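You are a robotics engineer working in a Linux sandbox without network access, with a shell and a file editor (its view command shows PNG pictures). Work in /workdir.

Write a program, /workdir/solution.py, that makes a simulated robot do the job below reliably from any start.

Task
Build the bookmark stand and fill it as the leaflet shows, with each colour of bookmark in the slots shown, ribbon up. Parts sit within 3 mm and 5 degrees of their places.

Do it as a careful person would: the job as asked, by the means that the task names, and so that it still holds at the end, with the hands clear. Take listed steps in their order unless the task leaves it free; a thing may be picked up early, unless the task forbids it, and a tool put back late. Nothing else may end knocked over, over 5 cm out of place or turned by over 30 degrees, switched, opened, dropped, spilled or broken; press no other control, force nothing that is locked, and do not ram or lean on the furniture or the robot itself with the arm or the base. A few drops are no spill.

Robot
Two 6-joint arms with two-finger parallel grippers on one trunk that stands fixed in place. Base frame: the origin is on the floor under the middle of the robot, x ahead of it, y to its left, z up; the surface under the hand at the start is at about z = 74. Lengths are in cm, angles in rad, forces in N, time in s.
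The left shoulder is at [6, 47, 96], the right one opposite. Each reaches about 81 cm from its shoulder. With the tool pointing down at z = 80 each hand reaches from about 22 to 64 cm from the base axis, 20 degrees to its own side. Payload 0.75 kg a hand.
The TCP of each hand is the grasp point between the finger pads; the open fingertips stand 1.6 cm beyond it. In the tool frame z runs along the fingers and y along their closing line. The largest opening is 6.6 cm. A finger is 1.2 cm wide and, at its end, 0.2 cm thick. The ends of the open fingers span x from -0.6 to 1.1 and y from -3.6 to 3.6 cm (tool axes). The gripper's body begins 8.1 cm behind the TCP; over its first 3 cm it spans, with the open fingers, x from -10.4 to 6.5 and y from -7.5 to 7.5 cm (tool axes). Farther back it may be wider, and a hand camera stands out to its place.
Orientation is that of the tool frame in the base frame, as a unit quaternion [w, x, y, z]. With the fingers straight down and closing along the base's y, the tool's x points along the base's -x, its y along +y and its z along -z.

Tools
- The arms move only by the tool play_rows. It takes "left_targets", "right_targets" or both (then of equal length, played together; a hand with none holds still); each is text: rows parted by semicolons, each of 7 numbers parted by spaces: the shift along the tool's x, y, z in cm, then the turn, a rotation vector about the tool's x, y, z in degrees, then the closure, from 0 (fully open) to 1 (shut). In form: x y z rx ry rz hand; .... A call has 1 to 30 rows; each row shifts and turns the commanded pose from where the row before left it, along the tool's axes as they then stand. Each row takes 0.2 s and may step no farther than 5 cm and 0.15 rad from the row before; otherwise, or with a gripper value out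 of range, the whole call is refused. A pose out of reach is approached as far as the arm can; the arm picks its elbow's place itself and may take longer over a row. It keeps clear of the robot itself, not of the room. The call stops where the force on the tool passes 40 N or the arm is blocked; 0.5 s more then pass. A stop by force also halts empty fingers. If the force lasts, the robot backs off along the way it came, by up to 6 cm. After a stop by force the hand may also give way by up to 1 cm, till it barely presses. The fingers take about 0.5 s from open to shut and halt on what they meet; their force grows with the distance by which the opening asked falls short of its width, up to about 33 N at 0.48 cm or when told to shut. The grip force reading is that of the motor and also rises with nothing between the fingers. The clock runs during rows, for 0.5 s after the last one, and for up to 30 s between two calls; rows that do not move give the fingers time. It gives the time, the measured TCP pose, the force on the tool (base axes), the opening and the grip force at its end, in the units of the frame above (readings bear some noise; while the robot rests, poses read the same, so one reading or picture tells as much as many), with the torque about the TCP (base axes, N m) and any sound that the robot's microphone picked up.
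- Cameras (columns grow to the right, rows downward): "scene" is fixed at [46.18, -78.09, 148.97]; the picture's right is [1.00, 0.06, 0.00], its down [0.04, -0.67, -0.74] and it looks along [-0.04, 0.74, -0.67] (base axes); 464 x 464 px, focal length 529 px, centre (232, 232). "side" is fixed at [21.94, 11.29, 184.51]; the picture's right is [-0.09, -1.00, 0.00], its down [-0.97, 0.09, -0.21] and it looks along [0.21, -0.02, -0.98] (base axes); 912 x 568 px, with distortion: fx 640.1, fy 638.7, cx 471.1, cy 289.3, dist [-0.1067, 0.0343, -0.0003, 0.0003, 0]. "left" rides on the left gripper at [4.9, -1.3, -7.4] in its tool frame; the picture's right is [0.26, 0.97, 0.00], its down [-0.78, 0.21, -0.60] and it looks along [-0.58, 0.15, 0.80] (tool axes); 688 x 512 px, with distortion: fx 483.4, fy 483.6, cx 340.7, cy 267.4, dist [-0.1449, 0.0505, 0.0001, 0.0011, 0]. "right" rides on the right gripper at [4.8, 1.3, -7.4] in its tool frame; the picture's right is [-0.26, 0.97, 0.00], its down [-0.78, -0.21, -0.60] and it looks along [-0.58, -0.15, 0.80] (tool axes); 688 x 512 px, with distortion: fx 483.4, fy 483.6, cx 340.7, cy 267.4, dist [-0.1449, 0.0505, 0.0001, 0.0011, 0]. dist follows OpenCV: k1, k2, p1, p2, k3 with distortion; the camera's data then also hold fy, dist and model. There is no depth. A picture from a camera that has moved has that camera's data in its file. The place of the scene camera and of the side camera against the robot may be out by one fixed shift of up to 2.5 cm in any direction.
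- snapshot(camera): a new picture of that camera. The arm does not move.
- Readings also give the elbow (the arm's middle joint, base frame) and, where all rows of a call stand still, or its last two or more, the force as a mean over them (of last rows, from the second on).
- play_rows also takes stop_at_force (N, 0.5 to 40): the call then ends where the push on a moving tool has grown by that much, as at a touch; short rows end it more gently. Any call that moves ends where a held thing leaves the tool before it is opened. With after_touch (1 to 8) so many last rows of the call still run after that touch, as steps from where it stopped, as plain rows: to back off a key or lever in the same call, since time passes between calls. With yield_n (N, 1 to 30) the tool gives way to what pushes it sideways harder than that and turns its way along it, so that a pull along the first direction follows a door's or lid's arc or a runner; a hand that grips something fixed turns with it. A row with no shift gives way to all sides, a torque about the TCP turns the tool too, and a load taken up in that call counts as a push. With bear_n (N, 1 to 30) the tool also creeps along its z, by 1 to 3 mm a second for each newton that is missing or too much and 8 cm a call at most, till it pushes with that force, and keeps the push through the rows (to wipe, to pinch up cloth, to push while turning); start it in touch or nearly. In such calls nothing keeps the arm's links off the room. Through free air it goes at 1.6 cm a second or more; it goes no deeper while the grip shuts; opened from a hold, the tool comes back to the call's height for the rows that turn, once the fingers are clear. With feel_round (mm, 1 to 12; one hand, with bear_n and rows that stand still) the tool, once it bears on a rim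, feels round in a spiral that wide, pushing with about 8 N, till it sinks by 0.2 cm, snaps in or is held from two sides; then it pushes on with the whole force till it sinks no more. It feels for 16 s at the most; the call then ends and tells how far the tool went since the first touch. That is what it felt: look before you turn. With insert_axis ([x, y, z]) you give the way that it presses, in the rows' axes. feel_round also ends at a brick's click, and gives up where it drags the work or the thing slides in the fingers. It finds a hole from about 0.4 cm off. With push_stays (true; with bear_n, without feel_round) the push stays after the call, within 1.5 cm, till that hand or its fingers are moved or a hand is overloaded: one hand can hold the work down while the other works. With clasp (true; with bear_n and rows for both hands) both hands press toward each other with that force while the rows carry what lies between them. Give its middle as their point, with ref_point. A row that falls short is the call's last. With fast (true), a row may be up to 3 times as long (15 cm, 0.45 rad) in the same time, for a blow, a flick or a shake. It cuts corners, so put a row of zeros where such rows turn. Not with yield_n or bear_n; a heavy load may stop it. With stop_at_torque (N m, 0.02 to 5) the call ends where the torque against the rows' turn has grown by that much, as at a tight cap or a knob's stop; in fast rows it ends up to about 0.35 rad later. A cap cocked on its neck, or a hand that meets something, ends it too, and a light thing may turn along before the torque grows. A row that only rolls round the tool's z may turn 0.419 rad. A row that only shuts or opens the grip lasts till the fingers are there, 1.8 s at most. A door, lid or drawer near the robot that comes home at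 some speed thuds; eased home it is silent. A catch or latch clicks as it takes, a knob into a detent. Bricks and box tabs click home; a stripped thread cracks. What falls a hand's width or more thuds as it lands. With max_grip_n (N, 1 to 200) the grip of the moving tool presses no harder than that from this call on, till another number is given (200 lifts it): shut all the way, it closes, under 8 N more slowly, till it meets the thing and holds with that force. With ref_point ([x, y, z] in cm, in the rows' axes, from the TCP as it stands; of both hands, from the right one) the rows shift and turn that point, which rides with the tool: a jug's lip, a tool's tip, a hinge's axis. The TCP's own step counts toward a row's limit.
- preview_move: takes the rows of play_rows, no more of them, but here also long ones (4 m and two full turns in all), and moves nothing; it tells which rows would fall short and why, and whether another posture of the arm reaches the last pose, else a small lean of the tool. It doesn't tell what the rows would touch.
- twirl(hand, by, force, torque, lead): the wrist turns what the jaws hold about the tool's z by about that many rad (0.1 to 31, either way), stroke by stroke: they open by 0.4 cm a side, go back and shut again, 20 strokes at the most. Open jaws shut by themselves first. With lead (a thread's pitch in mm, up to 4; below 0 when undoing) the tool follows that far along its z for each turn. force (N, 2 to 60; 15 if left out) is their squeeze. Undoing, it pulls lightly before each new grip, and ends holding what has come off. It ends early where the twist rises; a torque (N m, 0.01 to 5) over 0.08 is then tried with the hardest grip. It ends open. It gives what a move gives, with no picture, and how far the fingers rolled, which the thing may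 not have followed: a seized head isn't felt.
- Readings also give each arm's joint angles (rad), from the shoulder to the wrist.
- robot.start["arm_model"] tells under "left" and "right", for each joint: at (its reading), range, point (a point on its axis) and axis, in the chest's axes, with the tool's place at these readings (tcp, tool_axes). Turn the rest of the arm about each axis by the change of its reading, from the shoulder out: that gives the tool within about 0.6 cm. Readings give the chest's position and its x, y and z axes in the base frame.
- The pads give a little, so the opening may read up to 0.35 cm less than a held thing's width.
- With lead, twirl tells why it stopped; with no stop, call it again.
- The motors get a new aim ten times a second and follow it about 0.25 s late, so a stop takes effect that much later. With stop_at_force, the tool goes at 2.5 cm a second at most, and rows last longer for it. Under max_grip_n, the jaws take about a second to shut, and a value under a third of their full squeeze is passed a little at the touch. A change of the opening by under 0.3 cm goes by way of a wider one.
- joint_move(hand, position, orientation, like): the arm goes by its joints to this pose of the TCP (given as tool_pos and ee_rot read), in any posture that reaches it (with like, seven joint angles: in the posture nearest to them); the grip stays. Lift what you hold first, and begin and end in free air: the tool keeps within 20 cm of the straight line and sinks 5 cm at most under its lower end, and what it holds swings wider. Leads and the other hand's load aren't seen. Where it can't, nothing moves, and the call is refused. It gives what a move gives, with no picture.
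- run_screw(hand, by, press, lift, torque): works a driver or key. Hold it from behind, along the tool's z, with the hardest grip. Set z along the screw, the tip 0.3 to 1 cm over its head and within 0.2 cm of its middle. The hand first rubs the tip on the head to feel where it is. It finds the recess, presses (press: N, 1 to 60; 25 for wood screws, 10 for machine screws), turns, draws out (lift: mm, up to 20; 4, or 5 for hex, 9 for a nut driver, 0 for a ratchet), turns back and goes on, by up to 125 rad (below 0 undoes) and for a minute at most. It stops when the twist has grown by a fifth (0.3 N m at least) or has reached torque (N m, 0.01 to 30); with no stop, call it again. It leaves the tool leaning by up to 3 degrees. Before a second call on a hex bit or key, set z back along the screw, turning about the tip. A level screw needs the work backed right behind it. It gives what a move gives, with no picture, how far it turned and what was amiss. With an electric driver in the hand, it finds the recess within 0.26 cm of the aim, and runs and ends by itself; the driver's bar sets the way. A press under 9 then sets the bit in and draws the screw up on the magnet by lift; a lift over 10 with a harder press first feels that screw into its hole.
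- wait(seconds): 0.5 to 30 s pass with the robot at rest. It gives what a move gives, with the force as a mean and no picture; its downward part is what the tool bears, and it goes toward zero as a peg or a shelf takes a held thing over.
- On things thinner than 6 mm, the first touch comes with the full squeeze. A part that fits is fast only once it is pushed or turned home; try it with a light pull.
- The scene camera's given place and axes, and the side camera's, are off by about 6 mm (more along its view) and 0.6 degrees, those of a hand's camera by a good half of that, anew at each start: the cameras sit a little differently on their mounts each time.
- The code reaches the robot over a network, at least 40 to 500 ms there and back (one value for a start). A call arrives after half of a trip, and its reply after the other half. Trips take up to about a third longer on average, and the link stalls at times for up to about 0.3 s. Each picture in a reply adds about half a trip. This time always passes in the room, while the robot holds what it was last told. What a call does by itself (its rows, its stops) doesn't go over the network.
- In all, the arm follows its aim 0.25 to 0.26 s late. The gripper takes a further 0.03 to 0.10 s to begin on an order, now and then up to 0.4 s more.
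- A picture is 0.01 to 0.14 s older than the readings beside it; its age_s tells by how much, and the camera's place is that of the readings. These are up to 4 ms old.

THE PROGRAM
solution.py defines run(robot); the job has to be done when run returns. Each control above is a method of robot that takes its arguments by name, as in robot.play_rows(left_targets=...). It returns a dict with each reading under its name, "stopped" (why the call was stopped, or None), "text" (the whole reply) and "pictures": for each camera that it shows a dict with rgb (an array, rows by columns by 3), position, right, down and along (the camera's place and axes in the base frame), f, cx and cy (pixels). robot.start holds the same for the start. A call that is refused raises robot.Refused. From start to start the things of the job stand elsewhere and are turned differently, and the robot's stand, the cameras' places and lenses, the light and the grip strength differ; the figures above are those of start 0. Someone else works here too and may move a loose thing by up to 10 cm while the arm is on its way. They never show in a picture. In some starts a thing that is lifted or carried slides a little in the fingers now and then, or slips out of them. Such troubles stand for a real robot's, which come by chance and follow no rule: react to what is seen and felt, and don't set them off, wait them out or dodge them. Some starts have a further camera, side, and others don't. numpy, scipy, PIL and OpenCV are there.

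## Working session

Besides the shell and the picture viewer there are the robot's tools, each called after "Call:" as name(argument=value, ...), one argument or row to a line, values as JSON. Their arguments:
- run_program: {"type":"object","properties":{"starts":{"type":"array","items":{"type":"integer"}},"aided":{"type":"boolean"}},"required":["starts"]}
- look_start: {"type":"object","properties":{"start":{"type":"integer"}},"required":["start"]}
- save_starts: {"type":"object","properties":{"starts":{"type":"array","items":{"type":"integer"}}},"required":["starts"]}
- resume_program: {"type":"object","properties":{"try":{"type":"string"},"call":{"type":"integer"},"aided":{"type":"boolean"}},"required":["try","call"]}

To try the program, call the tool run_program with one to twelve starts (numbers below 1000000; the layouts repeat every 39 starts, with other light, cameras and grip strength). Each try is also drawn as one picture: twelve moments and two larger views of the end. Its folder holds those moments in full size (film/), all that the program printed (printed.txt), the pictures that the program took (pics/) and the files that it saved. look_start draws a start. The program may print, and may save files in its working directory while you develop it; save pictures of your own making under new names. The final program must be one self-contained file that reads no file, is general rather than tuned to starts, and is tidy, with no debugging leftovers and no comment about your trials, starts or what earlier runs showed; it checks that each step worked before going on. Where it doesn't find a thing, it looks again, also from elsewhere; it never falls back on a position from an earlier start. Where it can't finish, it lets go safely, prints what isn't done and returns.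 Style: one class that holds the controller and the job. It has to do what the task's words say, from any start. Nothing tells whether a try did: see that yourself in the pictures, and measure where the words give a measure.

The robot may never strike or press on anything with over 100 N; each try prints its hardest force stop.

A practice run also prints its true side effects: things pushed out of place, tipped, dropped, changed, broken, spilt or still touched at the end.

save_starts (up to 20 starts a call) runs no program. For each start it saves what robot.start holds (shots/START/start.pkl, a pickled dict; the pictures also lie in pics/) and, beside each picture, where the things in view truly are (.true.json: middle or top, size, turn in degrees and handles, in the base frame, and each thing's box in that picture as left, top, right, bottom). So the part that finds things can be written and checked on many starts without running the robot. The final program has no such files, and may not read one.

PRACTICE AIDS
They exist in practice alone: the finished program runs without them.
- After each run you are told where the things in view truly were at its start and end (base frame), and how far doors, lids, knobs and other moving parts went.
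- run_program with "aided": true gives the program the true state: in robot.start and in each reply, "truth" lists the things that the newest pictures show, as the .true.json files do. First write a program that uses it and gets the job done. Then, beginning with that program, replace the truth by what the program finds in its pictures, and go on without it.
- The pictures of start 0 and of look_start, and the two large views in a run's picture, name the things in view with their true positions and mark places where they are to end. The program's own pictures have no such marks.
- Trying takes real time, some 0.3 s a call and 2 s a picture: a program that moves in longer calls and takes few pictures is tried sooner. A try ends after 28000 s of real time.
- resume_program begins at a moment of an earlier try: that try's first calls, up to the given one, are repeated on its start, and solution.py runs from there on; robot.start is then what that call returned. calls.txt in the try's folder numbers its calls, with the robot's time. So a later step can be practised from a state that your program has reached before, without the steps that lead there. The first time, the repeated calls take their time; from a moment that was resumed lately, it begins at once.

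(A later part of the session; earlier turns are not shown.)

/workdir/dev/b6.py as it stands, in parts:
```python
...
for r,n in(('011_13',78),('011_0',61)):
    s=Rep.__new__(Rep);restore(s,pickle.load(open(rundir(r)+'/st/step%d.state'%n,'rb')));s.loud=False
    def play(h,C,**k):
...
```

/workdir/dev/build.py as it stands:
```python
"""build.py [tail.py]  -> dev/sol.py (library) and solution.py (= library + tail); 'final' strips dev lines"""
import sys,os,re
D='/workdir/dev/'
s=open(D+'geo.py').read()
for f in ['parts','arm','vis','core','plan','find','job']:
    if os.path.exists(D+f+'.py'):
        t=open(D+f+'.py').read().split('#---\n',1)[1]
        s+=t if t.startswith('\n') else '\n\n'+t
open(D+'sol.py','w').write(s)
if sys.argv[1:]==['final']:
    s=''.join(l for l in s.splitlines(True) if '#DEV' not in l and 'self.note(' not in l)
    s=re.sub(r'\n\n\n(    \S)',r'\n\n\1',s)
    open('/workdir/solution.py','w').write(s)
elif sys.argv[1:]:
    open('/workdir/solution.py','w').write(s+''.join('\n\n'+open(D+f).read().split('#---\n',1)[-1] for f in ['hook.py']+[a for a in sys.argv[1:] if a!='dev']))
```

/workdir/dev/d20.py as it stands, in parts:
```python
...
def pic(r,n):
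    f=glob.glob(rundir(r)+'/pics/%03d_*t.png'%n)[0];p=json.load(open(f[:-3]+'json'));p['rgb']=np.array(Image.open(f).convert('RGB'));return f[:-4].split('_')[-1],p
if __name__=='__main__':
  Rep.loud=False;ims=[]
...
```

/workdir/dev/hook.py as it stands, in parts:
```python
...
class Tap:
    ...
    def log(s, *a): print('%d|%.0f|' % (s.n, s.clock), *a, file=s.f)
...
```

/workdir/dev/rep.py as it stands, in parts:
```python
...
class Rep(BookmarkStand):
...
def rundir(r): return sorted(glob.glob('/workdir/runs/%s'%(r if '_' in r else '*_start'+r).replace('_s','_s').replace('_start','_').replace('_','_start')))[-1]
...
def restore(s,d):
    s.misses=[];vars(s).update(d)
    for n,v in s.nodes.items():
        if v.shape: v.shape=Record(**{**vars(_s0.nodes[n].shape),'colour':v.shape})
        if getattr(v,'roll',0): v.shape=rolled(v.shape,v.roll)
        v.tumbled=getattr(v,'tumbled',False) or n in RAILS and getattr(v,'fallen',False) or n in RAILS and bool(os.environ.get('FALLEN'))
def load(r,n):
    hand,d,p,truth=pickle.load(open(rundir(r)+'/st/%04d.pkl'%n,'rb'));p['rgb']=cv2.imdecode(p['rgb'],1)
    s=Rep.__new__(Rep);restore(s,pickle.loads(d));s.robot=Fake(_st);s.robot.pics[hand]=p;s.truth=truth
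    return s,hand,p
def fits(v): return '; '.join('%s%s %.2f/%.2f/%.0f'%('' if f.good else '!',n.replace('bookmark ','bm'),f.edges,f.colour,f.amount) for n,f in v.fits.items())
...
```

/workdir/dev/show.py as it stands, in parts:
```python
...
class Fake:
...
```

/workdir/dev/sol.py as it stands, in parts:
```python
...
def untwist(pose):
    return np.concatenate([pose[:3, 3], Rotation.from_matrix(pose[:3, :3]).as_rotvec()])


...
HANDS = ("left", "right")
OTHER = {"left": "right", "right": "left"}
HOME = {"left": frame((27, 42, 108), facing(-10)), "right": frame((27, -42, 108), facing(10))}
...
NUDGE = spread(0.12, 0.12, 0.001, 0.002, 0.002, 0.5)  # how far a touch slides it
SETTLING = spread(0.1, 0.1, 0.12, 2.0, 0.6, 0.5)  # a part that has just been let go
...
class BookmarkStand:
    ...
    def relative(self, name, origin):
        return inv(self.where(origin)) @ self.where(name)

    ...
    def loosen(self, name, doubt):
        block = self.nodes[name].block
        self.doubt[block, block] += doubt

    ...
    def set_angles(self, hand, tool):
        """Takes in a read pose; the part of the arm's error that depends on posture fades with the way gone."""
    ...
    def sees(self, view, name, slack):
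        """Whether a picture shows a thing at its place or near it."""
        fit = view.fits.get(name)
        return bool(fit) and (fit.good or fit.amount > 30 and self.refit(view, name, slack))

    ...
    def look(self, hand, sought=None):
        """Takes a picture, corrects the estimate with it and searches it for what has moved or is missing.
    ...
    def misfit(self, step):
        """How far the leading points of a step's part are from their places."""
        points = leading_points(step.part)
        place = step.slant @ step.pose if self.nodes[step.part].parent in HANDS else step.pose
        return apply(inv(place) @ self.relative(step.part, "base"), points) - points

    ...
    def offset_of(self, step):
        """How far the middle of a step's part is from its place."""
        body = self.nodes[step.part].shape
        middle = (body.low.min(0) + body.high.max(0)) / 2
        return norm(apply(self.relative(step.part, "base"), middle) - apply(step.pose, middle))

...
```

View /workdir/runs/042_start152/film.png

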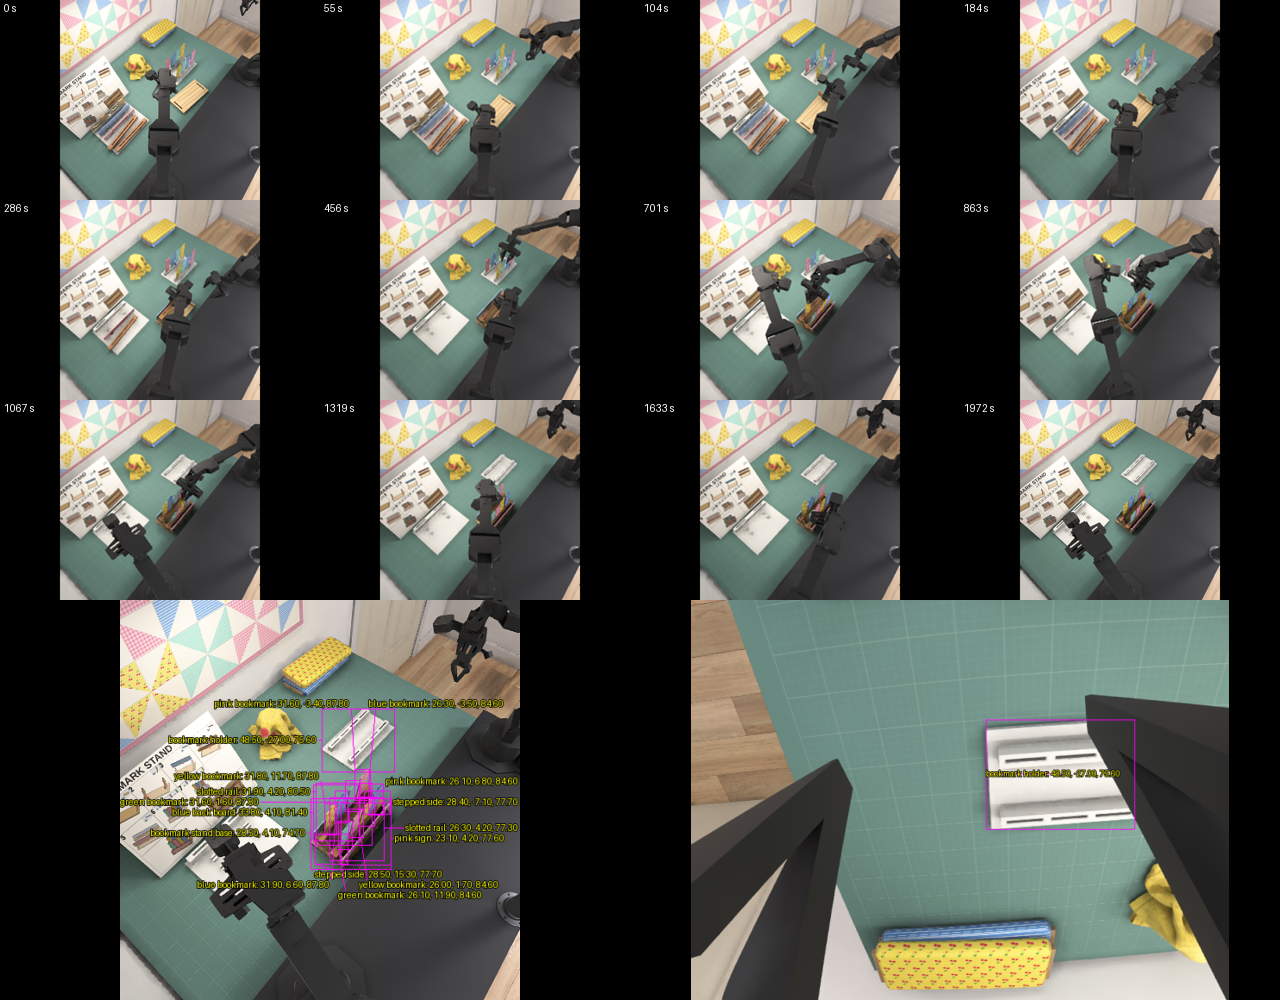

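```bash
cd /workdir/dev; cat core.py
```

```text
from vis import *
from arm import *
#---
# ---------------------------------------------------------------- the robot and its job

HANDS = ("left", "right")
OTHER = {"left": "right", "right": "left"}
HOME = {"left": frame((27, 42, 108), facing(-10)), "right": frame((27, -42, 108), facing(10))}
RAILS = ("rail 1", "rail 2")
BOOKMARKS = tuple(f"bookmark {number}" for number in range(1, 9))
PALETTE = ("green", "pink", "yellow", "blue")
LIGHT_GRIP, FULL_GRIP = 3, 200
WORKPLACE = flat(29, 4, TABLE, -90)  # where both arms reach all of the stand
SPHERE = Rotation.create_group("O").apply((0.36, 0.36, 0.86))

# Doubts about poses, as covariances.
JOINT_DOUBT = np.diag(np.radians([1.2, 0.6, 0.8, 3, 2, 3.3]) ** 2)  # the motors' readings
SLOP = spread(0.08, 0.08, 0.08, 0.2, 0.2, 0.2)  # the part of an arm's error that changes with its posture
JITTER = spread(0.012, 0.012, 0.012, 0.08, 0.08, 0.08)  # the fit of one shape to a picture
ROUGH = spread(0.1, 0.1, 0.1, 0.4, 0.4, 0.4)  # the fit of a group of shapes
FLATNESS = spread(0.01, 0.01, 0.02, 0.05, 0.05, 0.05)  # a thing that lies on the table
NUDGE = spread(0.12, 0.12, 0.001, 0.002, 0.002, 0.5)  # how far a touch slides it
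SETTLING = spread(0.1, 0.1, 0.12, 2.0, 0.6, 0.5)  # a part that has just been let go
SEATED = spread(0.04, 0.04, 0.02, 2.0, 0.1, 0.2)  # a part in its place
SWAY = spread(0.005, 0.02, 0.005, 2.0, 0.05, 0.2)  # how far a bookmark tips in its slot


class Trouble(Exception):
    """A step did not work."""


class BookmarkStand:
    """Controls both arms, keeps one joint estimate of arms, cameras and parts, and does the job."""

    def __init__(self, robot):
        self.robot = robot
        self.reading = robot.start
        self.rng = np.random.default_rng(0)
        self.nodes, self.doubt = {}, np.zeros((0, 0))
        self.links = {hand: arm_links(robot.start, hand) for hand in HANDS}
        self.arms, self.steps, self.misses = {}, leaflet_steps(), []
        self.votes = np.zeros((len(BOOKMARKS), len(PALETTE)))
        for hand in HANDS:
            links, tool = self.links[hand], self.read_tool(hand)
            picture = robot.start["pictures"].get(hand) or robot.snapshot(camera=hand)["pictures"][hand]
            self.arms[hand] = Record(links=links, angles=inverse(links, tool), offsets=np.zeros(6), command=tool,
                                     opening=WIDEST, learnt=np.zeros((2, 6)), way=np.zeros(6), in_step=False,
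                                     grasp=None, mount=inv(tool) @ camera_pose(picture), view=develop(picture, None))
            self.add(hand + " shoulder", None, frame(links.shoulder), spread(0.4, 0.4, 0.3, 0.15, 0.15, 0.1))
            self.add(hand + " joints", hand + " shoulder", np.eye(4), JOINT_DOUBT)
            self.add(hand + " flange", hand + " joints", np.eye(4), spread(0.15, 0.1, 0.15, 0.3, 0.3, 0.3))
            self.add(hand, hand + " flange", np.eye(4), SLOP)
            self.add(hand + " camera", hand, self.arms[hand].mount, spread(0.3, 0.3, 0.5, 0.3, 0.3, 0.4))
            self.pose_joints(hand)
            self.absorb(self.sensitivity(hand), np.diag([4.0, 4, 4, 0, 0, 0]), JITTER)
        self.lay_out_kit()

    def note(self, *items):  #DEV
        pass  #DEV

    # ------------------------------------------------------------ the estimate

    def add(self, name, parent, pose, doubt, body=None):
        """Enters a frame with its pose on its parent, or starts its estimate anew."""
        if name not in self.nodes:
            block = slice(len(self.doubt), len(self.doubt) + 6)
            self.nodes[name] = Record(block=block, gain=np.eye(6), shape=None, tumbled=False)
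            self.doubt = np.pad(self.doubt, (0, 6))
        node = self.nodes[name]
        node.parent, node.pose, node.shape, node.lost = parent, pose, body or node.shape, False
        self.doubt[node.block] = self.doubt[:, node.block] = 0
        self.doubt[node.block, node.block] = doubt

    def where(self, name):
        if name is None:
            return np.eye(4)
        return self.where(self.nodes[name].parent) @ self.nodes[name].pose

    def relative(self, name, origin):
        return inv(self.where(origin)) @ self.where(name)

    def sensitivity(self, name, origin=None):
        """How errors of the whole estimate move a frame against another, in its own axes."""
        if name is None:
            return np.zeros((6, len(self.doubt)))
        node = self.nodes[name]
        rows = adjoint(inv(node.pose)) @ self.sensitivity(node.parent)
        rows[:, node.block] += node.gain
        return rows if origin is None else rows - adjoint(self.relative(origin, name)) @ self.sensitivity(origin)

    def doubt_of(self, name, origin=None):
        rows = self.sensitivity(name, origin)
        return rows @ self.doubt @ rows.T

    def loosen(self, name, doubt):
        block = self.nodes[name].block
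        self.doubt[block, block] += doubt

    def attach(self, name, parent, doubt):
        """Lets a thing ride on another frame from where it is now."""
        node = self.nodes[name]
        change = np.eye(len(self.doubt))
        change[node.block] = self.sensitivity(name, parent)
        node.pose, node.parent = self.relative(name, parent), parent
        self.doubt = change @ self.doubt @ change.T
        self.loosen(name, doubt)

    def pose_joints(self, hand):
        arm, node = self.arms[hand], self.nodes[hand + " joints"]
        tool, node.gain, _ = forward(arm.links, arm.angles + arm.offsets)
        node.pose = frame(-arm.links.shoulder) @ tool

    def set_angles(self, hand, tool):
        """Takes in a read pose; the part of the arm's error that depends on posture fades with the way gone."""
        arm, node = self.arms[hand], self.nodes[hand]
        kept = np.exp(-separation(forward(arm.links, arm.angles)[0], tool) / 40)
        arm.angles = inverse(arm.links, tool)
        node.pose = twist(kept * untwist(node.pose))
        self.doubt[node.block] *= kept
        self.doubt[:, node.block] *= kept
        self.loosen(hand, (1 - kept ** 2) * SLOP)
        self.pose_joints(hand)

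    def absorb(self, rows, information, noise):
        cross = self.doubt @ rows.T
        self.doubt -= cross @ information @ inv(np.eye(6) + (rows @ cross + noise) @ information) @ cross.T
        self.doubt = (self.doubt + self.doubt.T) / 2

    def correct(self, name, origin, pose, information, noise):
        """Kalman update from the fitted pose of one frame on another."""
        rows, prior = self.sensitivity(name, origin), self.doubt_of(name, origin)
        expected = self.relative(name, origin)
        goal = expected @ twist(prior @ inv(prior + noise) @ untwist(inv(expected) @ pose))
        for _ in range(2):
            miss = untwist(inv(self.relative(name, origin)) @ goal)
            change = self.doubt @ rows.T @ np.linalg.solve(prior + 0.01 * noise, miss)
            for key, node in self.nodes.items():
                if key.endswith("joints"):
                    self.arms[key.split()[0]].offsets += change[node.block]
                    self.pose_joints(key.split()[0])
                else:
                    node.pose = node.pose @ twist(change[node.block])
        self.absorb(self.sensitivity(name, origin), information, noise)

    def lose(self, name):
        """Notes that a part has fallen; it is to be sought on the table below."""
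        node, pose = self.nodes[name], self.where(name)
        lying = tipped(node.shape, 0 if name in RAILS else 90)
        self.add(name, None, flat(*pose[:2, 3], TABLE, yaw_of(pose)) @ lying, ROUGH)
        node.lost, node.tumbled = True, name in RAILS

    def known(self, name):
        return name is None or not self.nodes[name].lost and self.known(self.nodes[name].parent)

    def things(self):
        return [name for name, node in self.nodes.items() if node.shape and self.known(name)]

    def family(self, name):
        """A thing and all that rides on it."""
        return [name] + [member for child, node in self.nodes.items() if node.parent == name and not node.lost
                         for member in self.family(child)]

    def held(self, hand):
        return next((name for name in self.things() if self.nodes[name].parent == hand), None)

    # ------------------------------------------------------------ seeing

    def snap(self, hand):
        """A new picture from a hand, with both grippers masked out."""
        arm = self.arms[hand]
        picture = self.robot.snapshot(camera=hand)["pictures"][hand]
        self.set_angles(hand, camera_pose(picture) @ inv(arm.mount))
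        view = arm.view = develop(picture, arm.view.cast)
        view.camera, view.fits = hand + " camera", {}
        for owner in HANDS:
            for side in (-1, 1):
                corners = finger_corners(self.reading[owner + "_opening"], side)
                corners = [*corners, *(1.7 * corners[4:] - 0.7 * corners[:4])]
                paint(view.covered, view, apply(self.relative(owner, view.camera), corners))
        other = OTHER[hand]
        balls = hand_balls(other, self.reading[other + "_opening"])
        centres, radii = arm_balls(self.links[other], self.where(other)[None], balls)
        for centre, radius in zip(apply(inv(self.where(view.camera)), centres[0, 6:]), radii[6:]):
            paint(view.covered, view, centre + 0.85 * radius * SPHERE)
        view.covered = cv2.dilate(view.covered, np.ones((9, 9)))
        return view

    def scene(self, view, without=()):
        return [(self.nodes[name].shape, self.relative(name, view.camera))
                for name in self.things() if name not in without]

    def try_fit(self, view, name, slack=JITTER, together=False, start=None):
        names = self.family(name) if together else [name]
        members = [(self.nodes[member].shape, self.relative(member, name)) for member in names]
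        fit = fit_edges(view, members, self.relative(name, view.camera) if start is None else start,
                        self.doubt_of(name, view.camera) + slack, self.scene(view, names), self.rng)
        if fit:
            fit.faint = self.nodes[name].shape.colour == "white"
            washed_out = not together and fit.edges > 0.6 and fit.colour > 0.08  # by sunlight or shadow
            fit.good = (fit.edges > (0.36 if fit.faint else 0.48) and (fit.colour > 0.3 or washed_out)
                        and fit.surprise < 6)
        return fit

    def update(self, view, names=None):
        """Fits the things in a picture one by one, the best known and best seen first."""
        scene, seen = self.scene(view), {}
        for name in names or self.things():
            pose = self.relative(name, view.camera)
            edges = visible_edges(view, self.nodes[name].shape, pose, scene)
            edge_on = name in BOOKMARKS and abs(inv(pose)[1, 3]) < 0.17 * norm(inv(pose)[:3, 3] - (0, 0, 7))
            if edges.weight.sum() > 6 and not edge_on:
                slopes = np.hstack([edges.gradient, np.cross(edges.points, edges.gradient)]) @ adjoint(pose)
                seen[name] = (edges.weight.sum(), slopes.T @ slopes / len(slopes))

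        def blur(name):
            return np.sqrt((self.doubt_of(name, view.camera) * seen[name][1]).sum())

        def promise(name):
            return sum(seen[member][0] for member in self.family(name) if member in seen) / (3 + blur(name))

        while seen:
            name = max(seen, key=promise)
            if blur(name) > 4 and len(self.family(name)) > 1:
                fit = self.try_fit(view, name, ROUGH, together=True)
                if fit and fit.good and fit.amount > 2 * blur(name):
                    self.correct(name, view.camera, fit.pose, fit.information, ROUGH)
            fit = self.try_fit(view, name) if seen[name][0] > min(1.5 * blur(name), 30) else None
            if fit:
                view.fits[name] = fit
                if blur(name) > 4 and fit.amount * (fit.edges - 0.45) < min(blur(name), 15):
                    fit.good = False  # a wide search finds so many edges by chance
                if fit.good:
                    self.correct(name, view.camera, fit.pose, fit.information, JITTER)
            del seen[name]
        return view

    def calibrate_camera(self, hand, view):
        """Finds where the camera sits on its hand from the outline of the open fingers."""
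        bare = Record(**{**vars(view), "covered": 0 * view.covered})
        fits = [fit_edges(bare, [(fingers_shape(), np.eye(4))], self.relative(hand, view.camera),
                          self.doubt_of(hand, view.camera) + JITTER, [], self.rng) for _ in range(4)]
        fit = max(filter(None, fits), key=lambda fit: fit.edges, default=None)
        if fit is None or fit.edges < 0.8:
            return False
        self.correct(hand, view.camera, fit.pose, fit.information / 4, JITTER)
        return True

    # ------------------------------------------------------------ moving

    def read_tool(self, hand):
        waist, shoulder, _, elbow, roll, pitch, spin = self.reading[hand + "_joint angles"]
        sign = self.links[hand].mirror
        angles = (sign * waist, shoulder, elbow - np.pi / 2, sign * roll, pitch, sign * spin)
        return forward(self.links[hand], angles)[0]

    def as_read(self, hand, poses):
        """The joint angles that will be read when the tool truly is at these poses."""
        arm = self.arms[hand]
        ideal = frame(arm.links.shoulder) @ inv(self.where(hand + " shoulder")) @ poses
        return inverse(arm.links, ideal @ self.relative(hand + " joints", hand)) - arm.offsets

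    def play(self, hand, commands, **options):
        """Sends commanded poses as rows; tells whether they all ran."""
        arm = self.arms[hand]
        rows = []
        for command in commands:
            step = untwist(inv(arm.command) @ command)
            count = int(max(norm(step[:3]) / 4.8, norm(step[3:]) / 0.145)) + 1
            for index in range(count):
                shift = twist(-step * index / count)[:3, :3] @ step[:3] / count
                rows.append([*shift, *np.degrees(step[3:] / count), 1 - arm.opening / WIDEST])
            arm.command = command
        for first in range(0, len(rows), 30):
            text = "; ".join(" ".join(f"{value:.4f}" for value in row) for row in rows[first:first + 30])
            self.reading = self.robot.play_rows(**{hand + "_targets": text}, **options)
            self.set_angles(hand, self.read_tool(hand))
            done = not self.reading["stopped"] and "out of reach" not in self.reading["text"]
            if not done:
                arm.command, arm.in_step = self.read_tool(hand), False
            self.check_hold(hand)
            if not done:
                break
        return done

    def check_hold(self, hand):
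        """Notices a part that has left the fingers. Over the place it came from or goes to, it has fallen in there."""
        name, arm = self.held(hand), self.arms[hand]
        if name and not arm.opening and (self.reading[hand + "_opening"] < 0.1
                                         or "left the tool" in (self.reading["stopped"] or "")):
            self.note("DROP", name, self.where(name), self.reading[hand + "_opening"], self.reading["text"][-200:])
            for parent, pose in arm.grasp.places:
                if parent and norm((self.relative(name, parent) - pose)[:3, 3] * (1, 1, 0.15)) < 0.7:
                    self.add(name, parent, pose, 4 * SETTLING)
                    break
            else:
                self.lose(name)
            raise Trouble(f"the {name} slipped out of the fingers")

    def renew_command(self, hand):
        """Rows only give steps, so after a call that fell short the aim is set outright. Needs free air."""
        arm = self.arms[hand]
        aim = forward(arm.links, arm.angles + joint_play(arm.links, arm.angles)[0])[0]
        try:
            self.reading = self.robot.joint_move(
                hand=hand, position=aim[:3, 3].tolist(), like=list(self.reading[hand + "_joint angles"]),
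                orientation=np.roll(Rotation.from_matrix(aim[:3, :3]).as_quat(), 1).tolist())
        except self.robot.Refused:
            return
        self.set_angles(hand, self.read_tool(hand))
        arm.command, arm.in_step, arm.learnt = aim, not self.reading["stopped"], np.zeros((2, 6))

    def follow(self, hand, poses, learn=True, hold=1, **options):
        """Runs through true tool poses, each joint's aim leading it by its sag and friction."""
        arm = self.arms[hand]
        turning = start = arm.angles
        spare = inverse(arm.links, arm.command) - start - joint_play(arm.links, start)[0]
        way, commands = np.zeros(6), []
        for angles in self.as_read(hand, np.array(poses)):
            moved = np.abs(angles - turning) > 6e-4
            way, turning = np.where(moved, np.sign(angles - turning), way), np.where(moved, angles, turning)
            sag, friction = joint_play(arm.links, angles)
            lead = np.where(way == 0, spare, way * friction + np.where(way > 0, *arm.learnt))
            commands.append(forward(arm.links, turning + sag + lead)[0])
        done = self.play(hand, commands + commands[-1:] * hold, **options)
        arm.way = np.where(way == 0, arm.way, way) * done
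        if done and learn:
            short = np.clip(turning - arm.angles, -0.015, 0.015) * np.abs(way)
            arm.learnt = np.clip(arm.learnt + short * (0.4 + 0.15 * np.array([way, -way])), -0.04, 0.04)
        return done

    def move(self, hand, *goals, speed=3.0, **options):
        """Moves along straight legs at so many cm a row."""
        poses = [self.where(hand)]
        for goal in goals:
            poses += list(between(poses[-1], goal, eased(separation(poses[-1], goal), speed)))
        return self.follow(hand, poses[1:], **options)

    def miss(self, hand, goal, points):
        """How far from their places some points that ride on the tool are, if the tool is to be at a goal."""
        return norm((apply(self.where(hand), points) - apply(goal, points)) * (1, 1, 0.5), axis=-1).max()

    def settle(self, hand, goal, points, tolerance=0.1):
        """Edges each joint the rest of the way; one that has to turn back first crosses its dead band."""
        arm = self.arms[hand]
        wanted = self.as_read(hand, goal)
        for _ in range(3):
            if self.miss(hand, goal, points) < tolerance:
                return True
            short, jacobian = wanted - arm.angles, forward(arm.links, wanted)[1]
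            lever = norm(jacobian[:3].T[:, None] + np.cross(jacobian[3:].T[:, None], points), axis=2).max(1)
            way = np.sign(short) * (np.abs(short) * lever > 0.5 * tolerance)
            lead = np.abs(way) * (0.8 * short + 0.7 * (way - arm.way) * joint_play(arm.links, wanted)[1])
            arm.way = np.where(way == 0, arm.way, way)
            if not self.play(hand, [forward(arm.links, inverse(arm.links, arm.command) + lead)[0]] * 2):
                break
        return self.miss(hand, goal, points) < tolerance

    def grip(self, hand, opening, **options):
        """Opens or shuts the fingers, each joint's aim amid its dead band so that the arm stays put."""
        arm = self.arms[hand]
        arm.opening, arm.way = opening, np.zeros(6)
        rest = arm.angles + joint_play(arm.links, arm.angles)[0] + arm.learnt.mean(0)
        self.play(hand, [forward(arm.links, rest)[0]] * 3, **options)
        return self.reading[hand + "_opening"]
```

```bash
cd /workdir/dev; python3 build.py dev; cat hook.py; cat sm; cat lg; cat d26.py
```

```text
#---
import pickle as _pk, time as _time, traceback as _tb, copy as _copy, os as _os
np.set_printoptions(linewidth=220, suppress=True, precision=2, legacy='1.25')
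_TN = {'rack': ('wood parts board', 1.9), 'holder': ('bookmark holder', 1.6), 'base': ('stand base', .7), 'side': ('stepped side', 2.3),
       'rail': ('slotted rail', 1.1), 'sign': ('pink sign', 2), 'back': ('back board', 2.8), 'bookmark': (' bookmark', 7.7)}
_DEG = np.array([1, 1, 1, 57.3, 57.3, 57.3])
class Tap:
    def __init__(s, robot):
        s.r = robot; s.start = robot.start; s.Refused = robot.Refused; s.n = 0; s.truth = robot.start.get('truth'); s.f = open('log.txt', 'w', buffering=1); s.clock = 0; s.t0 = _time.time()
    def log(s, *a): print('%d|%.0f|' % (s.n, s.clock), *a, file=s.f)
    def snapshot(s, camera):
        r = s.r.snapshot(camera=camera); s.n += 1; s.pic = r['pictures'][camera]; s.truth = r.get('truth'); return r
    def __getattr__(s, k):
        def call(**kw):
            r = getattr(s.r, k)(**kw); s.n += 1; s.clock = r.get('clock', s.clock)
            extra = [l for l in r['text'].split('\n') if not l.startswith(('left_', 'right_', 'chest', 'clock', 'left joints', 'right joints'))]
            if extra or r.get('stopped'): s.log('TEXT', extra or r.get('stopped'))
            return r
        return call
class Dev(BookmarkStand):
    def __init__(s, robot):
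        s.depth = 0; _os.makedirs('st', exist_ok=True); super().__init__(Tap(robot))
    def note(s, *a):
        if isinstance(a[0], str) and a[0] == 'STEP': _pk.dump(s.state(), open('st/step%d.state' % s.robot.n, 'wb'))
        if isinstance(a[0], str) and a[0] == 'cand':
            f = a[4]; a = (a[0], a[1], '%.2f' % a[2], a[3][:2, 3], '%.0f' % yaw_of(a[3]), f and 'e%.2f c%.2f sh%.2f su%.1f' % (f.edges, f.colour, f.share, f.surprise))
        s.robot.log(*[round(float(x), 3) if isinstance(x, float) else untwist(x) * _DEG if isinstance(x, np.ndarray) and x.shape == (4, 4) else x for x in a])
    def state(s):
        d = {k: v for k, v in vars(s).items() if k not in ('robot', 'nodes', 'arms', 'reading')}
        d['reading'] = {k: v for k, v in s.reading.items() if k not in ('pictures', 'truth')}
        d['nodes'] = {n: Record(**{**vars(v), 'shape': v.shape and v.shape.colour, 'roll': v.shape and v.shape.roll}) for n, v in s.nodes.items()}
        d['arms'] = {h: Record(**{**vars(a), 'view': Record(cast=a.view.cast)}) for h, a in s.arms.items()}
        return d
    def snap(s, hand):
        d = _pk.dumps(s.state()); v = super().snap(hand); p = dict(s.robot.pic); p['rgb'] = cv2.imencode('.png', p['rgb'], [cv2.IMWRITE_PNG_COMPRESSION, 1])[1]
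        _pk.dump((hand, d, p, s.robot.truth), open('st/%04d.pkl' % s.robot.n, 'wb')); return v
    def play(s, hand, commands, **kw):
        a = s.arms[hand]; rec = dict(n=s.robot.n, hand=hand, q0=a.angles.copy(), c0=inverse(a.links, a.command), c=inverse(a.links, np.array(commands)), way=a.way.copy(), learnt=a.learnt.copy(), held=s.held(hand), by=[f.name for f in _tb.extract_stack(limit=5)][:-1])
        try: return super().play(hand, commands, **kw)
        finally:
            rec.update(q1=a.angles.copy(), F=s.reading[hand + '_contact_force'], o=s.reading[hand + '_opening']); _pk.dump(rec, open('moves.pkl', 'ab'))
    def finish(s): s.build(); s.persist(s.retire); s.note('DONE', [t.label for t in s.steps if not t.done])
    def true(s, n):
        key, dz = _TN[n.split()[0]]; T = s.where(n); c = apply(T, (0, 0, dz))
        t = [x for x in s.robot.truth or [] if x['name'].endswith(key)]
        if not t: return ''
        x = min(t, key=lambda x: norm(c - x['centre'])); e = c - x['centre']
        return '(%.1f %.1f %.1f y%.0f t%d/%.0f)' % (*e, wrap(yaw_of(T) - x['yaw'], 180), x['tilt'], np.degrees(np.arccos(min(1, T[2, 2]))))
    def update(s, view, names=None):
        v = super().update(view, names)
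        s.robot.log('SEE', view.camera[0], '; '.join('%s%s %.2f/%.2f/%.2f/%.0f/%.1f%s' % ('' if f.good else '!', n.replace('bookmark ', 'bm'), f.edges, f.weakest, f.colour, f.amount, f.surprise, s.true(n)) for n, f in v.fits.items() if not names or n in names))
        return v
def run(robot):
    try:
        if robot.start.get('clock', 9) > 1:
            d = _pk.load(open(open('/workdir/dev/resume.txt').read().strip(), 'rb'))
            s = Dev.__new__(Dev); st = _pk.load(open('/workdir/shots/0/start.pkl', 'rb')); s0 = BookmarkStand(Record(start=st)); vars(s).update(vars(s0)); vars(s).update(d); s.robot = Tap(robot); _os.makedirs('st', exist_ok=True)
            for n, v in s.nodes.items():
                if v.shape: v.shape = Record(**{**vars(s0.nodes[n].shape), 'colour': v.shape})
            s.steps = [Record(**{**vars(a), "part": b.part, "pose": b.pose, "done": b.done}) for a, b in zip(leaflet_steps(), s.steps)]
            s.finish()
        else:
            s = Dev(robot); s.work()
    except Exception: s.robot.log(_tb.format_exc()); print(_tb.format_exc()[-150:])
    s.robot.log('END real %.0f cpu %.0f' % (_time.time() - s.robot.t0, _time.process_time()))
#!/bin/bash
# sm RUN : one summary line per start
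for d in /workdir/runs/$1_start*; do s=${d##*start}; echo "== $s placed $(grep -c PLACED $d/log.txt) $(grep -c DONE $d/log.txt) $(tail -1 $d/log.txt)"; ./lg $1_$s "TROUBLE\|DROP\|stopped in\|Error\|leans" | cut -c1-${2:-130}; done
#!/bin/bash
# lg RUN_START [grep-args] : log without SEE/cand lines
d=$(ls -d /workdir/runs/${1/_/_start} | tail -1); shift
grep -v " SEE \| cand \| colour \|stops so far\|File \|self\.\|Traceback\|raise \|^  *[~^]" $d/log.txt | tr -s ' ' | sed 's/\[ /[/g; s/ \]/]/g; s/\b0\.\([0-9]\)/.\1/g; s/|[0-9]*|//' | grep "${@:-.}" | cut -c1-260
"""estimated vs true offsets of the bookmarks' middles at the end"""
from rep import *
A=[];P=[]
for k in sys.argv[1:]:
  for d in sorted(glob.glob('/workdir/runs/%s_*'%k)):
    r=os.path.basename(d).replace('_start','_');N=nums(r)
    t=[pickle.load(open(d+'/st/%04d.pkl'%n,'rb'))[3] for n in N[-2:]]
    if not t[-1]: continue
    f=max(glob.glob(d+'/st/step*.state'),key=lambda f:int(f.split('step')[-1][:-6]));s=Rep.__new__(Rep);restore(s,pickle.load(open(f,'rb')))
    if not all(x.done for x in s.steps): continue
    b=[x for x in t[-1]+t[0] if x['name'].endswith('base')][0];yaws=[wrap(b['yaw']+90,180)-90]
    S=np.array([x['centre'] for x in t[-1] if 'side' in x['name']])
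    if len(S)==2: v=S[0]-S[1];yaws+=[wrap(np.degrees(np.arctan2(v[1],v[0]))+90,180)-90]*2
    B=inv(flat(*b['centre'][:2],74,np.mean(yaws)));row=[]
    for st in s.steps[6:]:
        c=apply(st.pose,(0,0,7.7));x=min([x for x in t[-1]+t[0] if x['name'].endswith(' bookmark')],key=lambda x:norm(apply(B,x['centre'])-c));e=apply(B,x['centre'])-c
        g=apply(s.relative(st.part,'base'),(0,0,7.7))-c;row.append([*e[:2],*g[:3],s.lean_of(st),x['tilt']])
    A.append(row)
    P.append([np.r_[(s.relative(st.part,'base')-st.pose)[:3,3]] for st in s.steps[:6]])
    if os.environ.get('V'): print(r,' '.join('%.2f/%.2f'%(norm(a[:2]),norm(a[2:4])) for a in row))
A=np.array(A);D=A[...,2:4]-A[...,:2]
print('n',len(A),'true mean',A[...,:2].mean((0,1)),'sd',A[...,:2].std((0,1)),'est mean',A[...,2:5].mean((0,1)),'sd',A[...,2:5].std((0,1)))
np.set_printoptions(precision=3)
print('resid mean',D.mean((0,1)),'sd',D.std((0,1)),'within run',(D-D.mean(1,keepdims=True)).std((0,1))*(8/7)**.5,'between',D.mean(1).std(0))
print('by slot x',D[...,0].mean(0),'\n        y',D[...,1].mean(0))
print('slope',[np.polyfit(A[...,2+i].ravel(),A[...,i].ravel(),1) for i in (0,1)])
for n,E in (('true',norm(A[...,:2],axis=2)),('est',norm(A[...,2:4],axis=2))): print(n,np.percentile(E,[50,75,90,97,100]),'>.3',(E>.3).mean(),'>.25',(E>.25).mean(),'runs',(E>.3).any(1).mean())
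P=np.array(P);print('parts mean\n',P.mean(0).T,'\nsd\n',P.std(0).T,'\nmax',np.abs(P).max((0,1)))
```

Call:
run_program(
  starts=[152,153],
  aided=true,
)

```text
start 152: the program ran to its end; ended at 1053 s after 500 calls; force stops 0; side effects: none; picture: runs/043_start152/film.png
truly, at the start (base frame, cm): bookmark stand base middle [29.4, -12.5, 74.7], turned 83.0 degrees; stepped side middle [58.9, 39.7, 80.1], turned -90.0 degrees; stepped side middle [58.9, 25.3, 80.1], turned -90.0 degrees; slotted rail middle [40.3, 32.5, 75.9], turned -90.0 degrees; slotted rail middle [45.2, 34.6, 75.9], turned -85.0 degrees; pink sign middle [50.3, 32.5, 76.8], turned -90.0 degrees; blue back board middle [54.5, 32.5, 77.6], turned -90.0 degrees; green bookmark middle [53.2, -29.9, 82.7], turned -90.0 degrees; pink bookmark middle [44.2, -35.7, 82.7], turned -90.0 degrees; yellow bookmark middle [43.8, -18.3, 82.7], turned -90.0 degrees; blue bookmark middle [52.8, -24.1, 82.7], turned -90.0 degrees; yellow bookmark middle [53.2, -35.7, 82.7], turned -90.0 degrees; blue bookmark middle [44.2, -29.9, 82.7], turned -90.0 degrees; green bookmark middle [44.2, -24.1, 82.7], turned -90.0 degrees; pink bookmark middle [53.2, -18.3, 82.7], turned -90.0 degrees; wood parts board middle [49.5, 32.5, 75.9], turned -90.0 degrees
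truly, at the end (base frame, cm): bookmark stand base middle [28.5, 3.9, 74.7], turned 90.0 degrees; stepped side middle [28.5, -7.3, 77.7], turned 0.0 degrees; stepped side middle [28.4, 15.1, 77.7], turned 0.0 degrees; slotted rail middle [31.9, 4.0, 80.5], turned 90.0 degrees; slotted rail middle [26.3, 4.0, 77.3], turned 90.0 degrees; pink sign middle [23.1, 3.9, 77.6], turned -90.0 degrees; blue back board middle [33.9, 3.9, 81.4], turned -90.0 degrees; green bookmark middle [31.7, 1.4, 87.8], turned -90.0 degrees; pink bookmark middle [26.1, 6.5, 84.6], turned -90.0 degrees; yellow bookmark middle [26.1, 1.4, 84.6], turned -90.0 degrees; blue bookmark middle [31.9, 6.5, 87.8], turned -90.0 degrees; yellow bookmark middle [31.8, 11.6, 87.8], turned -89.0 degrees; blue bookmark middle [26.3, -3.6, 84.6], turned -90.0 degrees; green bookmark middle [26.1, 11.7, 84.6], turned -90.0 degrees; pink bookmark middle [32.0, -3.7, 87.8], turned -90.0 degrees; bookmark holder middle [48.5, -27.0, 75.6], turned -90.0 degrees
The stand is built and filled.

start 153: the program ran to its end; ended at 1066 s after 586 calls; force stops 0; side effects: none; picture: runs/043_start153/film.png
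truly, at the start (base frame, cm): bookmark stand base middle [51.6, -2.8, 74.7], turned 57.0 degrees; stepped side middle [63.9, 34.7, 80.1], turned -90.0 degrees; stepped side middle [63.9, 20.3, 80.1], turned -90.0 degrees; slotted rail middle [40.6, 31.1, 75.1], turned -94.0 degrees; slotted rail middle [50.7, 27.5, 75.9], turned -90.0 degrees; pink sign middle [55.3, 27.5, 76.8], turned -90.0 degrees; blue back board middle [59.5, 27.5, 77.6], turned -90.0 degrees; green bookmark middle [58.2, -34.9, 82.7], turned -90.0 degrees; pink bookmark middle [49.2, -40.7, 82.7], turned -90.0 degrees; yellow bookmark middle [48.8, -23.3, 82.7], turned -90.0 degrees; blue bookmark middle [57.8, -29.1, 82.7], turned -90.0 degrees; yellow bookmark middle [58.2, -40.7, 82.7], turned -90.0 degrees; blue bookmark middle [49.2, -34.9, 82.7], turned -90.0 degrees; green bookmark middle [49.2, -29.1, 82.7], turned -90.0 degrees; pink bookmark middle [58.2, -23.3, 82.7], turned -90.0 degrees; wood parts board middle [54.5, 27.5, 75.9], turned -90.0 degrees
truly, at the end (base frame, cm): bookmark stand base middle [29.3, 4.0, 74.7], turned 91.0 degrees; stepped side middle [29.5, -7.2, 77.7], turned 1.0 degrees; stepped side middle [29.2, 15.2, 77.7], turned 1.0 degrees; slotted rail middle [32.7, 4.0, 80.5], turned 91.0 degrees; slotted rail middle [27.2, 4.0, 77.3], turned -89.0 degrees; pink sign middle [24.0, 4.0, 77.6], turned -89.0 degrees; blue back board middle [34.7, 4.1, 81.4], turned -89.0 degrees; green bookmark middle [32.5, 1.5, 87.8], turned 91.0 degrees; pink bookmark middle [27.0, 6.6, 84.6], turned 91.0 degrees; yellow bookmark middle [27.0, 1.5, 84.6], turned 91.0 degrees; blue bookmark middle [32.5, 6.6, 87.8], turned 91.0 degrees; yellow bookmark middle [32.6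, 11.8, 87.8], turned 91.0 degrees; blue bookmark middle [27.1, -3.6, 84.6], turned 91.0 degrees; green bookmark middle [27.1, 11.7, 84.6], turned 90.0 degrees; pink bookmark middle [32.6, -3.6, 87.8], turned 91.0 degrees; bookmark holder middle [53.5, -32.0, 75.6], turned -90.0 degrees
The stand is built and filled.
```

```bash
cd /workdir/dev; python3 build.py final; cmp ../solution.py keep_final_042.py && echo restored; ./lg 043_152 "STEP tidy\|offsets\|leans"; ./lg 043_153 "STEP tidy\|offsets\|leans"; grep snapshot ../runs/042_start152/calls.txt | awk '$2>950{printf "%s:%d ",$1,$2}'; echo; ls ../runs/042_start152/pics/*.png | tail -70 | xargs -n1 basename | sed 's/.png//; s/_left/l/; s/_right/r/' | tr '\n' ' '; echo; ls ../runs/042_start153/pics/*.png | tail -24 | xargs -n1 basename | sed 's/.png//; s/_left/l/; s/_right/r/' | tr '\n' ' '
```

```text
restored
425 STEP tidy_bookmarks
432 offsets [.11 .02 .03 .02 .09 .09 .56 .34 .64 .09 .03 .06 .14 .13]
432 leans [-4.73 2.51 5.09 .41 .11 .25 -.77 .93]
470 offsets [.13 .02 .04 .11 .19 .17 .54 .69 .1 .12 .09 .09 .15 .18]
470 leans [3.64 5.29 -.49 .68 .43 .41 -.51 1.17]
496 offsets [.15 .17 .06 .15 .18 .21 .07 .04 .07 .21 .12 .12 .11 .22]
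496 leans [-.46 -.48 -.64 .25 .39 .42 -.49 1.27]
477 STEP tidy_bookmarks
483 offsets [.13 .04 .03 .06 .14 .11 .15 .37 .51 .42 .09 .55 .54 .66]
483 leans [.56 1.81 3.3 2.06 .28 -4.52 -4.42 4.97]
551 offsets [.1 .1 .06 .07 .19 .11 .15 .07 .06 .11 .09 .33 .37 .12]
551 leans [.25 -1.02 -.96 -1.41 .39 2.21 2.37 -1.01]
582 offsets [.08 .07 .04 .05 .14 .09 .14 .07 .09 .12 .06 .12 .2 .13]
582 leans [.23 -1.08 -1.04 -1.43 .3 -.75 -1.49 -1.06]
494:954 497:961 501:973 507:990 516:1006 527:1036 537:1062 547:1088 557:1106 565:1125 568:1132 574:1150 584:1173 594:1196 605:1224 614:1242 622:1262 625:1269 631:1286 642:1316 652:1334 661:1356 672:1376 683:1399 687:1411 693:1427 702:1445 713:1475 725:1500 734:1517 745:1541 754:1558 762:1576 765:1583 771:1600 780:1617 791:1647 800:1670 812:1696 821:1714 829:1733 832:1740 838:1755 849:1786 859:1807 869:1831 877:1850 880:1857 886:1875 897:1904 906:1926 915:1947 919:1959 
498l 500l 501r 506l 508l 509r 511l 513l 517l 519r 526r 532l 533r 535l 536r 541l 543l 547l 551l 555r 561r 570r 582l 592r 603l 613l 622l 625r 631l 641r 652r 663l 672l 681l 684r 690r 701l 712l 721r 732r 744l 748r 754r 763r 775l 787r 796r 807l 817l 825l 828r 834r 843r 855l 864r 876l 885l 894l 897r 903r 914l 924r 935l 943l 946r 952r 963l 973r 982l 986r 
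599r 601l 602r 604l 607l 611l 615l 619r 625r 637l 648l 659r 669l 681l 692l 695r 701r 712r 724l 733r 744l 755l 763l 766r 
```

```bash
cd /workdir/dev; cat > d27.py <<'EOF'
"""replay a final run's tidy pictures from a dev run's state: d27.py DEVRUN FINALRUN firstpic"""
from d20 import *
Rep.loud=False
def tidy_state(r):
    n=[int(l.split('|')[0]) for l in open(rundir(r)+'/log.txt') if 'STEP tidy' in l][0]
    s=Rep.__new__(Rep);restore(s,pickle.load(open(rundir(r)+'/st/step%d.state'%n,'rb')));s.robot=Fake(_st);return s
def report(s,tag):
    print(tag,' '.join('%.2f'%norm(s.misfit(t),axis=1).max() for t in s.steps[:6]),'| mean',np.mean([(s.relative(t.part,'base')-t.pose)[:3,3] for t in s.steps[:6]],0),'rot',np.mean([untwist(s.relative(t.part,'base')@inv(t.pose))[3:]*57.3 for t in s.steps[:6]],0),'| bm',' '.join('%.2f'%s.offset_of(t) for t in s.steps[6:]))
if __name__=='__main__':
    s=tidy_state(sys.argv[1]);R=sys.argv[2]
    ns=sorted(int(os.path.basename(f)[:3]) for f in glob.glob(rundir(R)+'/pics/*t.png'));ns=[n for n in ns if n>=int(sys.argv[3])]
    s.loosen('base',16*NUDGE)
    for h in HANDS: s.set_angles(h,HOME[h])
    for n in ns:
        h,p=pic(R,n);s.robot.pics[h]=p;s.set_angles(OTHER[h],HOME[OTHER[h]])
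        far=norm(np.array(p['position'])-(29,4,90))>22
        s.reading[h+'_opening']=6.6 if far else 1.5
        v=s.look(h)
        if far:
            vd={n:s.sees(v,n,SETTLING) for n in list(v.fits) if n in [t.part for t in s.steps] and v.fits[n].amount>30}
            report(s,'%d%s'%(n,h[0]));
            if os.environ.get('V'): print('    ',fits(v))
            if not all(vd.values()): print('     unseen',[n for n in vd if not vd[n]])
EOF
export OMP_NUM_THREADS=1; python3 build.py; python3 d27.py 043_152 042_152 551
```

```text
Traceback (most recent call last):
  File "/workdir/dev/d27.py", line 10, in <module>
    s=tidy_state(sys.argv[1]);R=sys.argv[2]
  File "/workdir/dev/d27.py", line 6, in tidy_state
    s=Rep.__new__(Rep);restore(s,pickle.load(open(rundir(r)+'/st/step%d.state'%n,'rb')));s.robot=Fake(_st);return s
                                                                                                      ^^^
NameError: name '_st' is not defined
```

```bash
cd /workdir/dev; sed -i 's/^from d20 import \*/from d20 import *\nfrom rep import _st/' d27.py; export OMP_NUM_THREADS=1; python3 d27.py 043_152 042_152 551
```

```text
551l 0.01 0.03 0.04 0.17 0.16 0.21 | mean [-0.02  0.07  0.01] rot [0.21 0.01 0.1 ] | bm 0.51 0.47 0.43 0.22 0.02 0.55 0.63 0.48
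     unseen ['side 1']
555r 0.01 0.11 0.06 0.17 0.17 0.21 | mean [-0.01  0.1   0.01] rot [0.06 0.01 0.05] | bm 0.45 0.42 0.43 0.18 0.08 0.48 0.61 0.40
622l 0.11 0.11 0.08 0.13 0.21 0.20 | mean [-0.03  0.11  0.04] rot [ 0.12 -0.19 -0.03] | bm 0.42 0.55 0.36 0.44 0.08 0.39 0.12 0.18
625r 0.11 0.13 0.09 0.15 0.23 0.23 | mean [-0.03  0.12  0.03] rot [ 0.09 -0.17 -0.06] | bm 0.51 0.55 0.35 0.42 0.09 0.42 0.16 0.22
681l 0.12 0.14 0.10 0.17 0.20 0.22 | mean [-0.03  0.12  0.05] rot [ 0.07 -0.14 -0.05] | bm 0.09 0.19 0.79 0.54 0.74 0.70 0.12 0.24
684r 0.14 0.16 0.10 0.17 0.22 0.24 | mean [-0.04  0.13  0.05] rot [ 0.07 -0.09 -0.07] | bm 0.11 0.20 0.78 0.53 0.74 0.71 0.14 0.25
     unseen ['side 2']
744l 0.14 0.15 0.12 0.18 0.21 0.23 | mean [-0.03  0.13  0.06] rot [ 0.11 -0.11 -0.04] | bm 0.42 0.36 0.39 0.40 0.47 0.04 0.22 0.43
     unseen ['side 1']
748r 0.14 0.20 0.12 0.18 0.23 0.25 | mean [-0.03  0.15  0.05] rot [ 0.11 -0.05 -0.04] | bm 0.38 0.34 0.39 0.41 0.41 0.03 0.25 0.44
825l 0.15 0.18 0.13 0.18 0.22 0.24 | mean [-0.03  0.14  0.06] rot [ 0.13 -0.1  -0.01] | bm 0.55 0.50 0.37 0.24 0.59 0.04 0.44 0.44
828r 0.15 0.19 0.13 0.19 0.23 0.25 | mean [-0.03  0.15  0.05] rot [ 0.12 -0.1  -0.03] | bm 0.59 0.51 0.37 0.24 0.58 0.03 0.43 0.43
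894l 0.16 0.24 0.15 0.19 0.23 0.25 | mean [-0.03  0.15  0.07] rot [ 0.23 -0.12 -0.01] | bm 0.68 0.13 0.21 0.25 0.24 0.05 0.29 0.10
897r 0.16 0.24 0.15 0.19 0.24 0.25 | mean [-0.04  0.15  0.06] rot [ 0.24 -0.09 -0.02] | bm 0.71 0.11 0.23 0.23 0.23 0.04 0.33 0.11
943l 0.22 0.24 0.15 0.19 0.24 0.25 | mean [-0.04  0.16  0.08] rot [ 0.32 -0.13 -0.02] | bm 0.09 0.12 0.43 0.26 0.45 0.16 0.40 0.11
946r 0.22 0.25 0.15 0.20 0.24 0.26 | mean [-0.04  0.16  0.08] rot [ 0.31 -0.04 -0.02] | bm 0.09 0.11 0.40 0.23 0.44 0.16 0.32 0.12
     unseen ['side 2']
982l 0.23 0.26 0.15 0.20 0.24 0.26 | mean [-0.04  0.16  0.09] rot [ 0.36 -0.01 -0.05] | bm 0.09 0.10 0.10 0.25 0.12 0.20 0.02 0.11
986r 0.21 0.26 0.15 0.20 0.24 0.26 | mean [-0.04  0.16  0.09] rot [ 0.36 -0.03 -0.06] | bm 0.09 0.09 0.11 0.22 0.09 0.17 0.07 0.12
```

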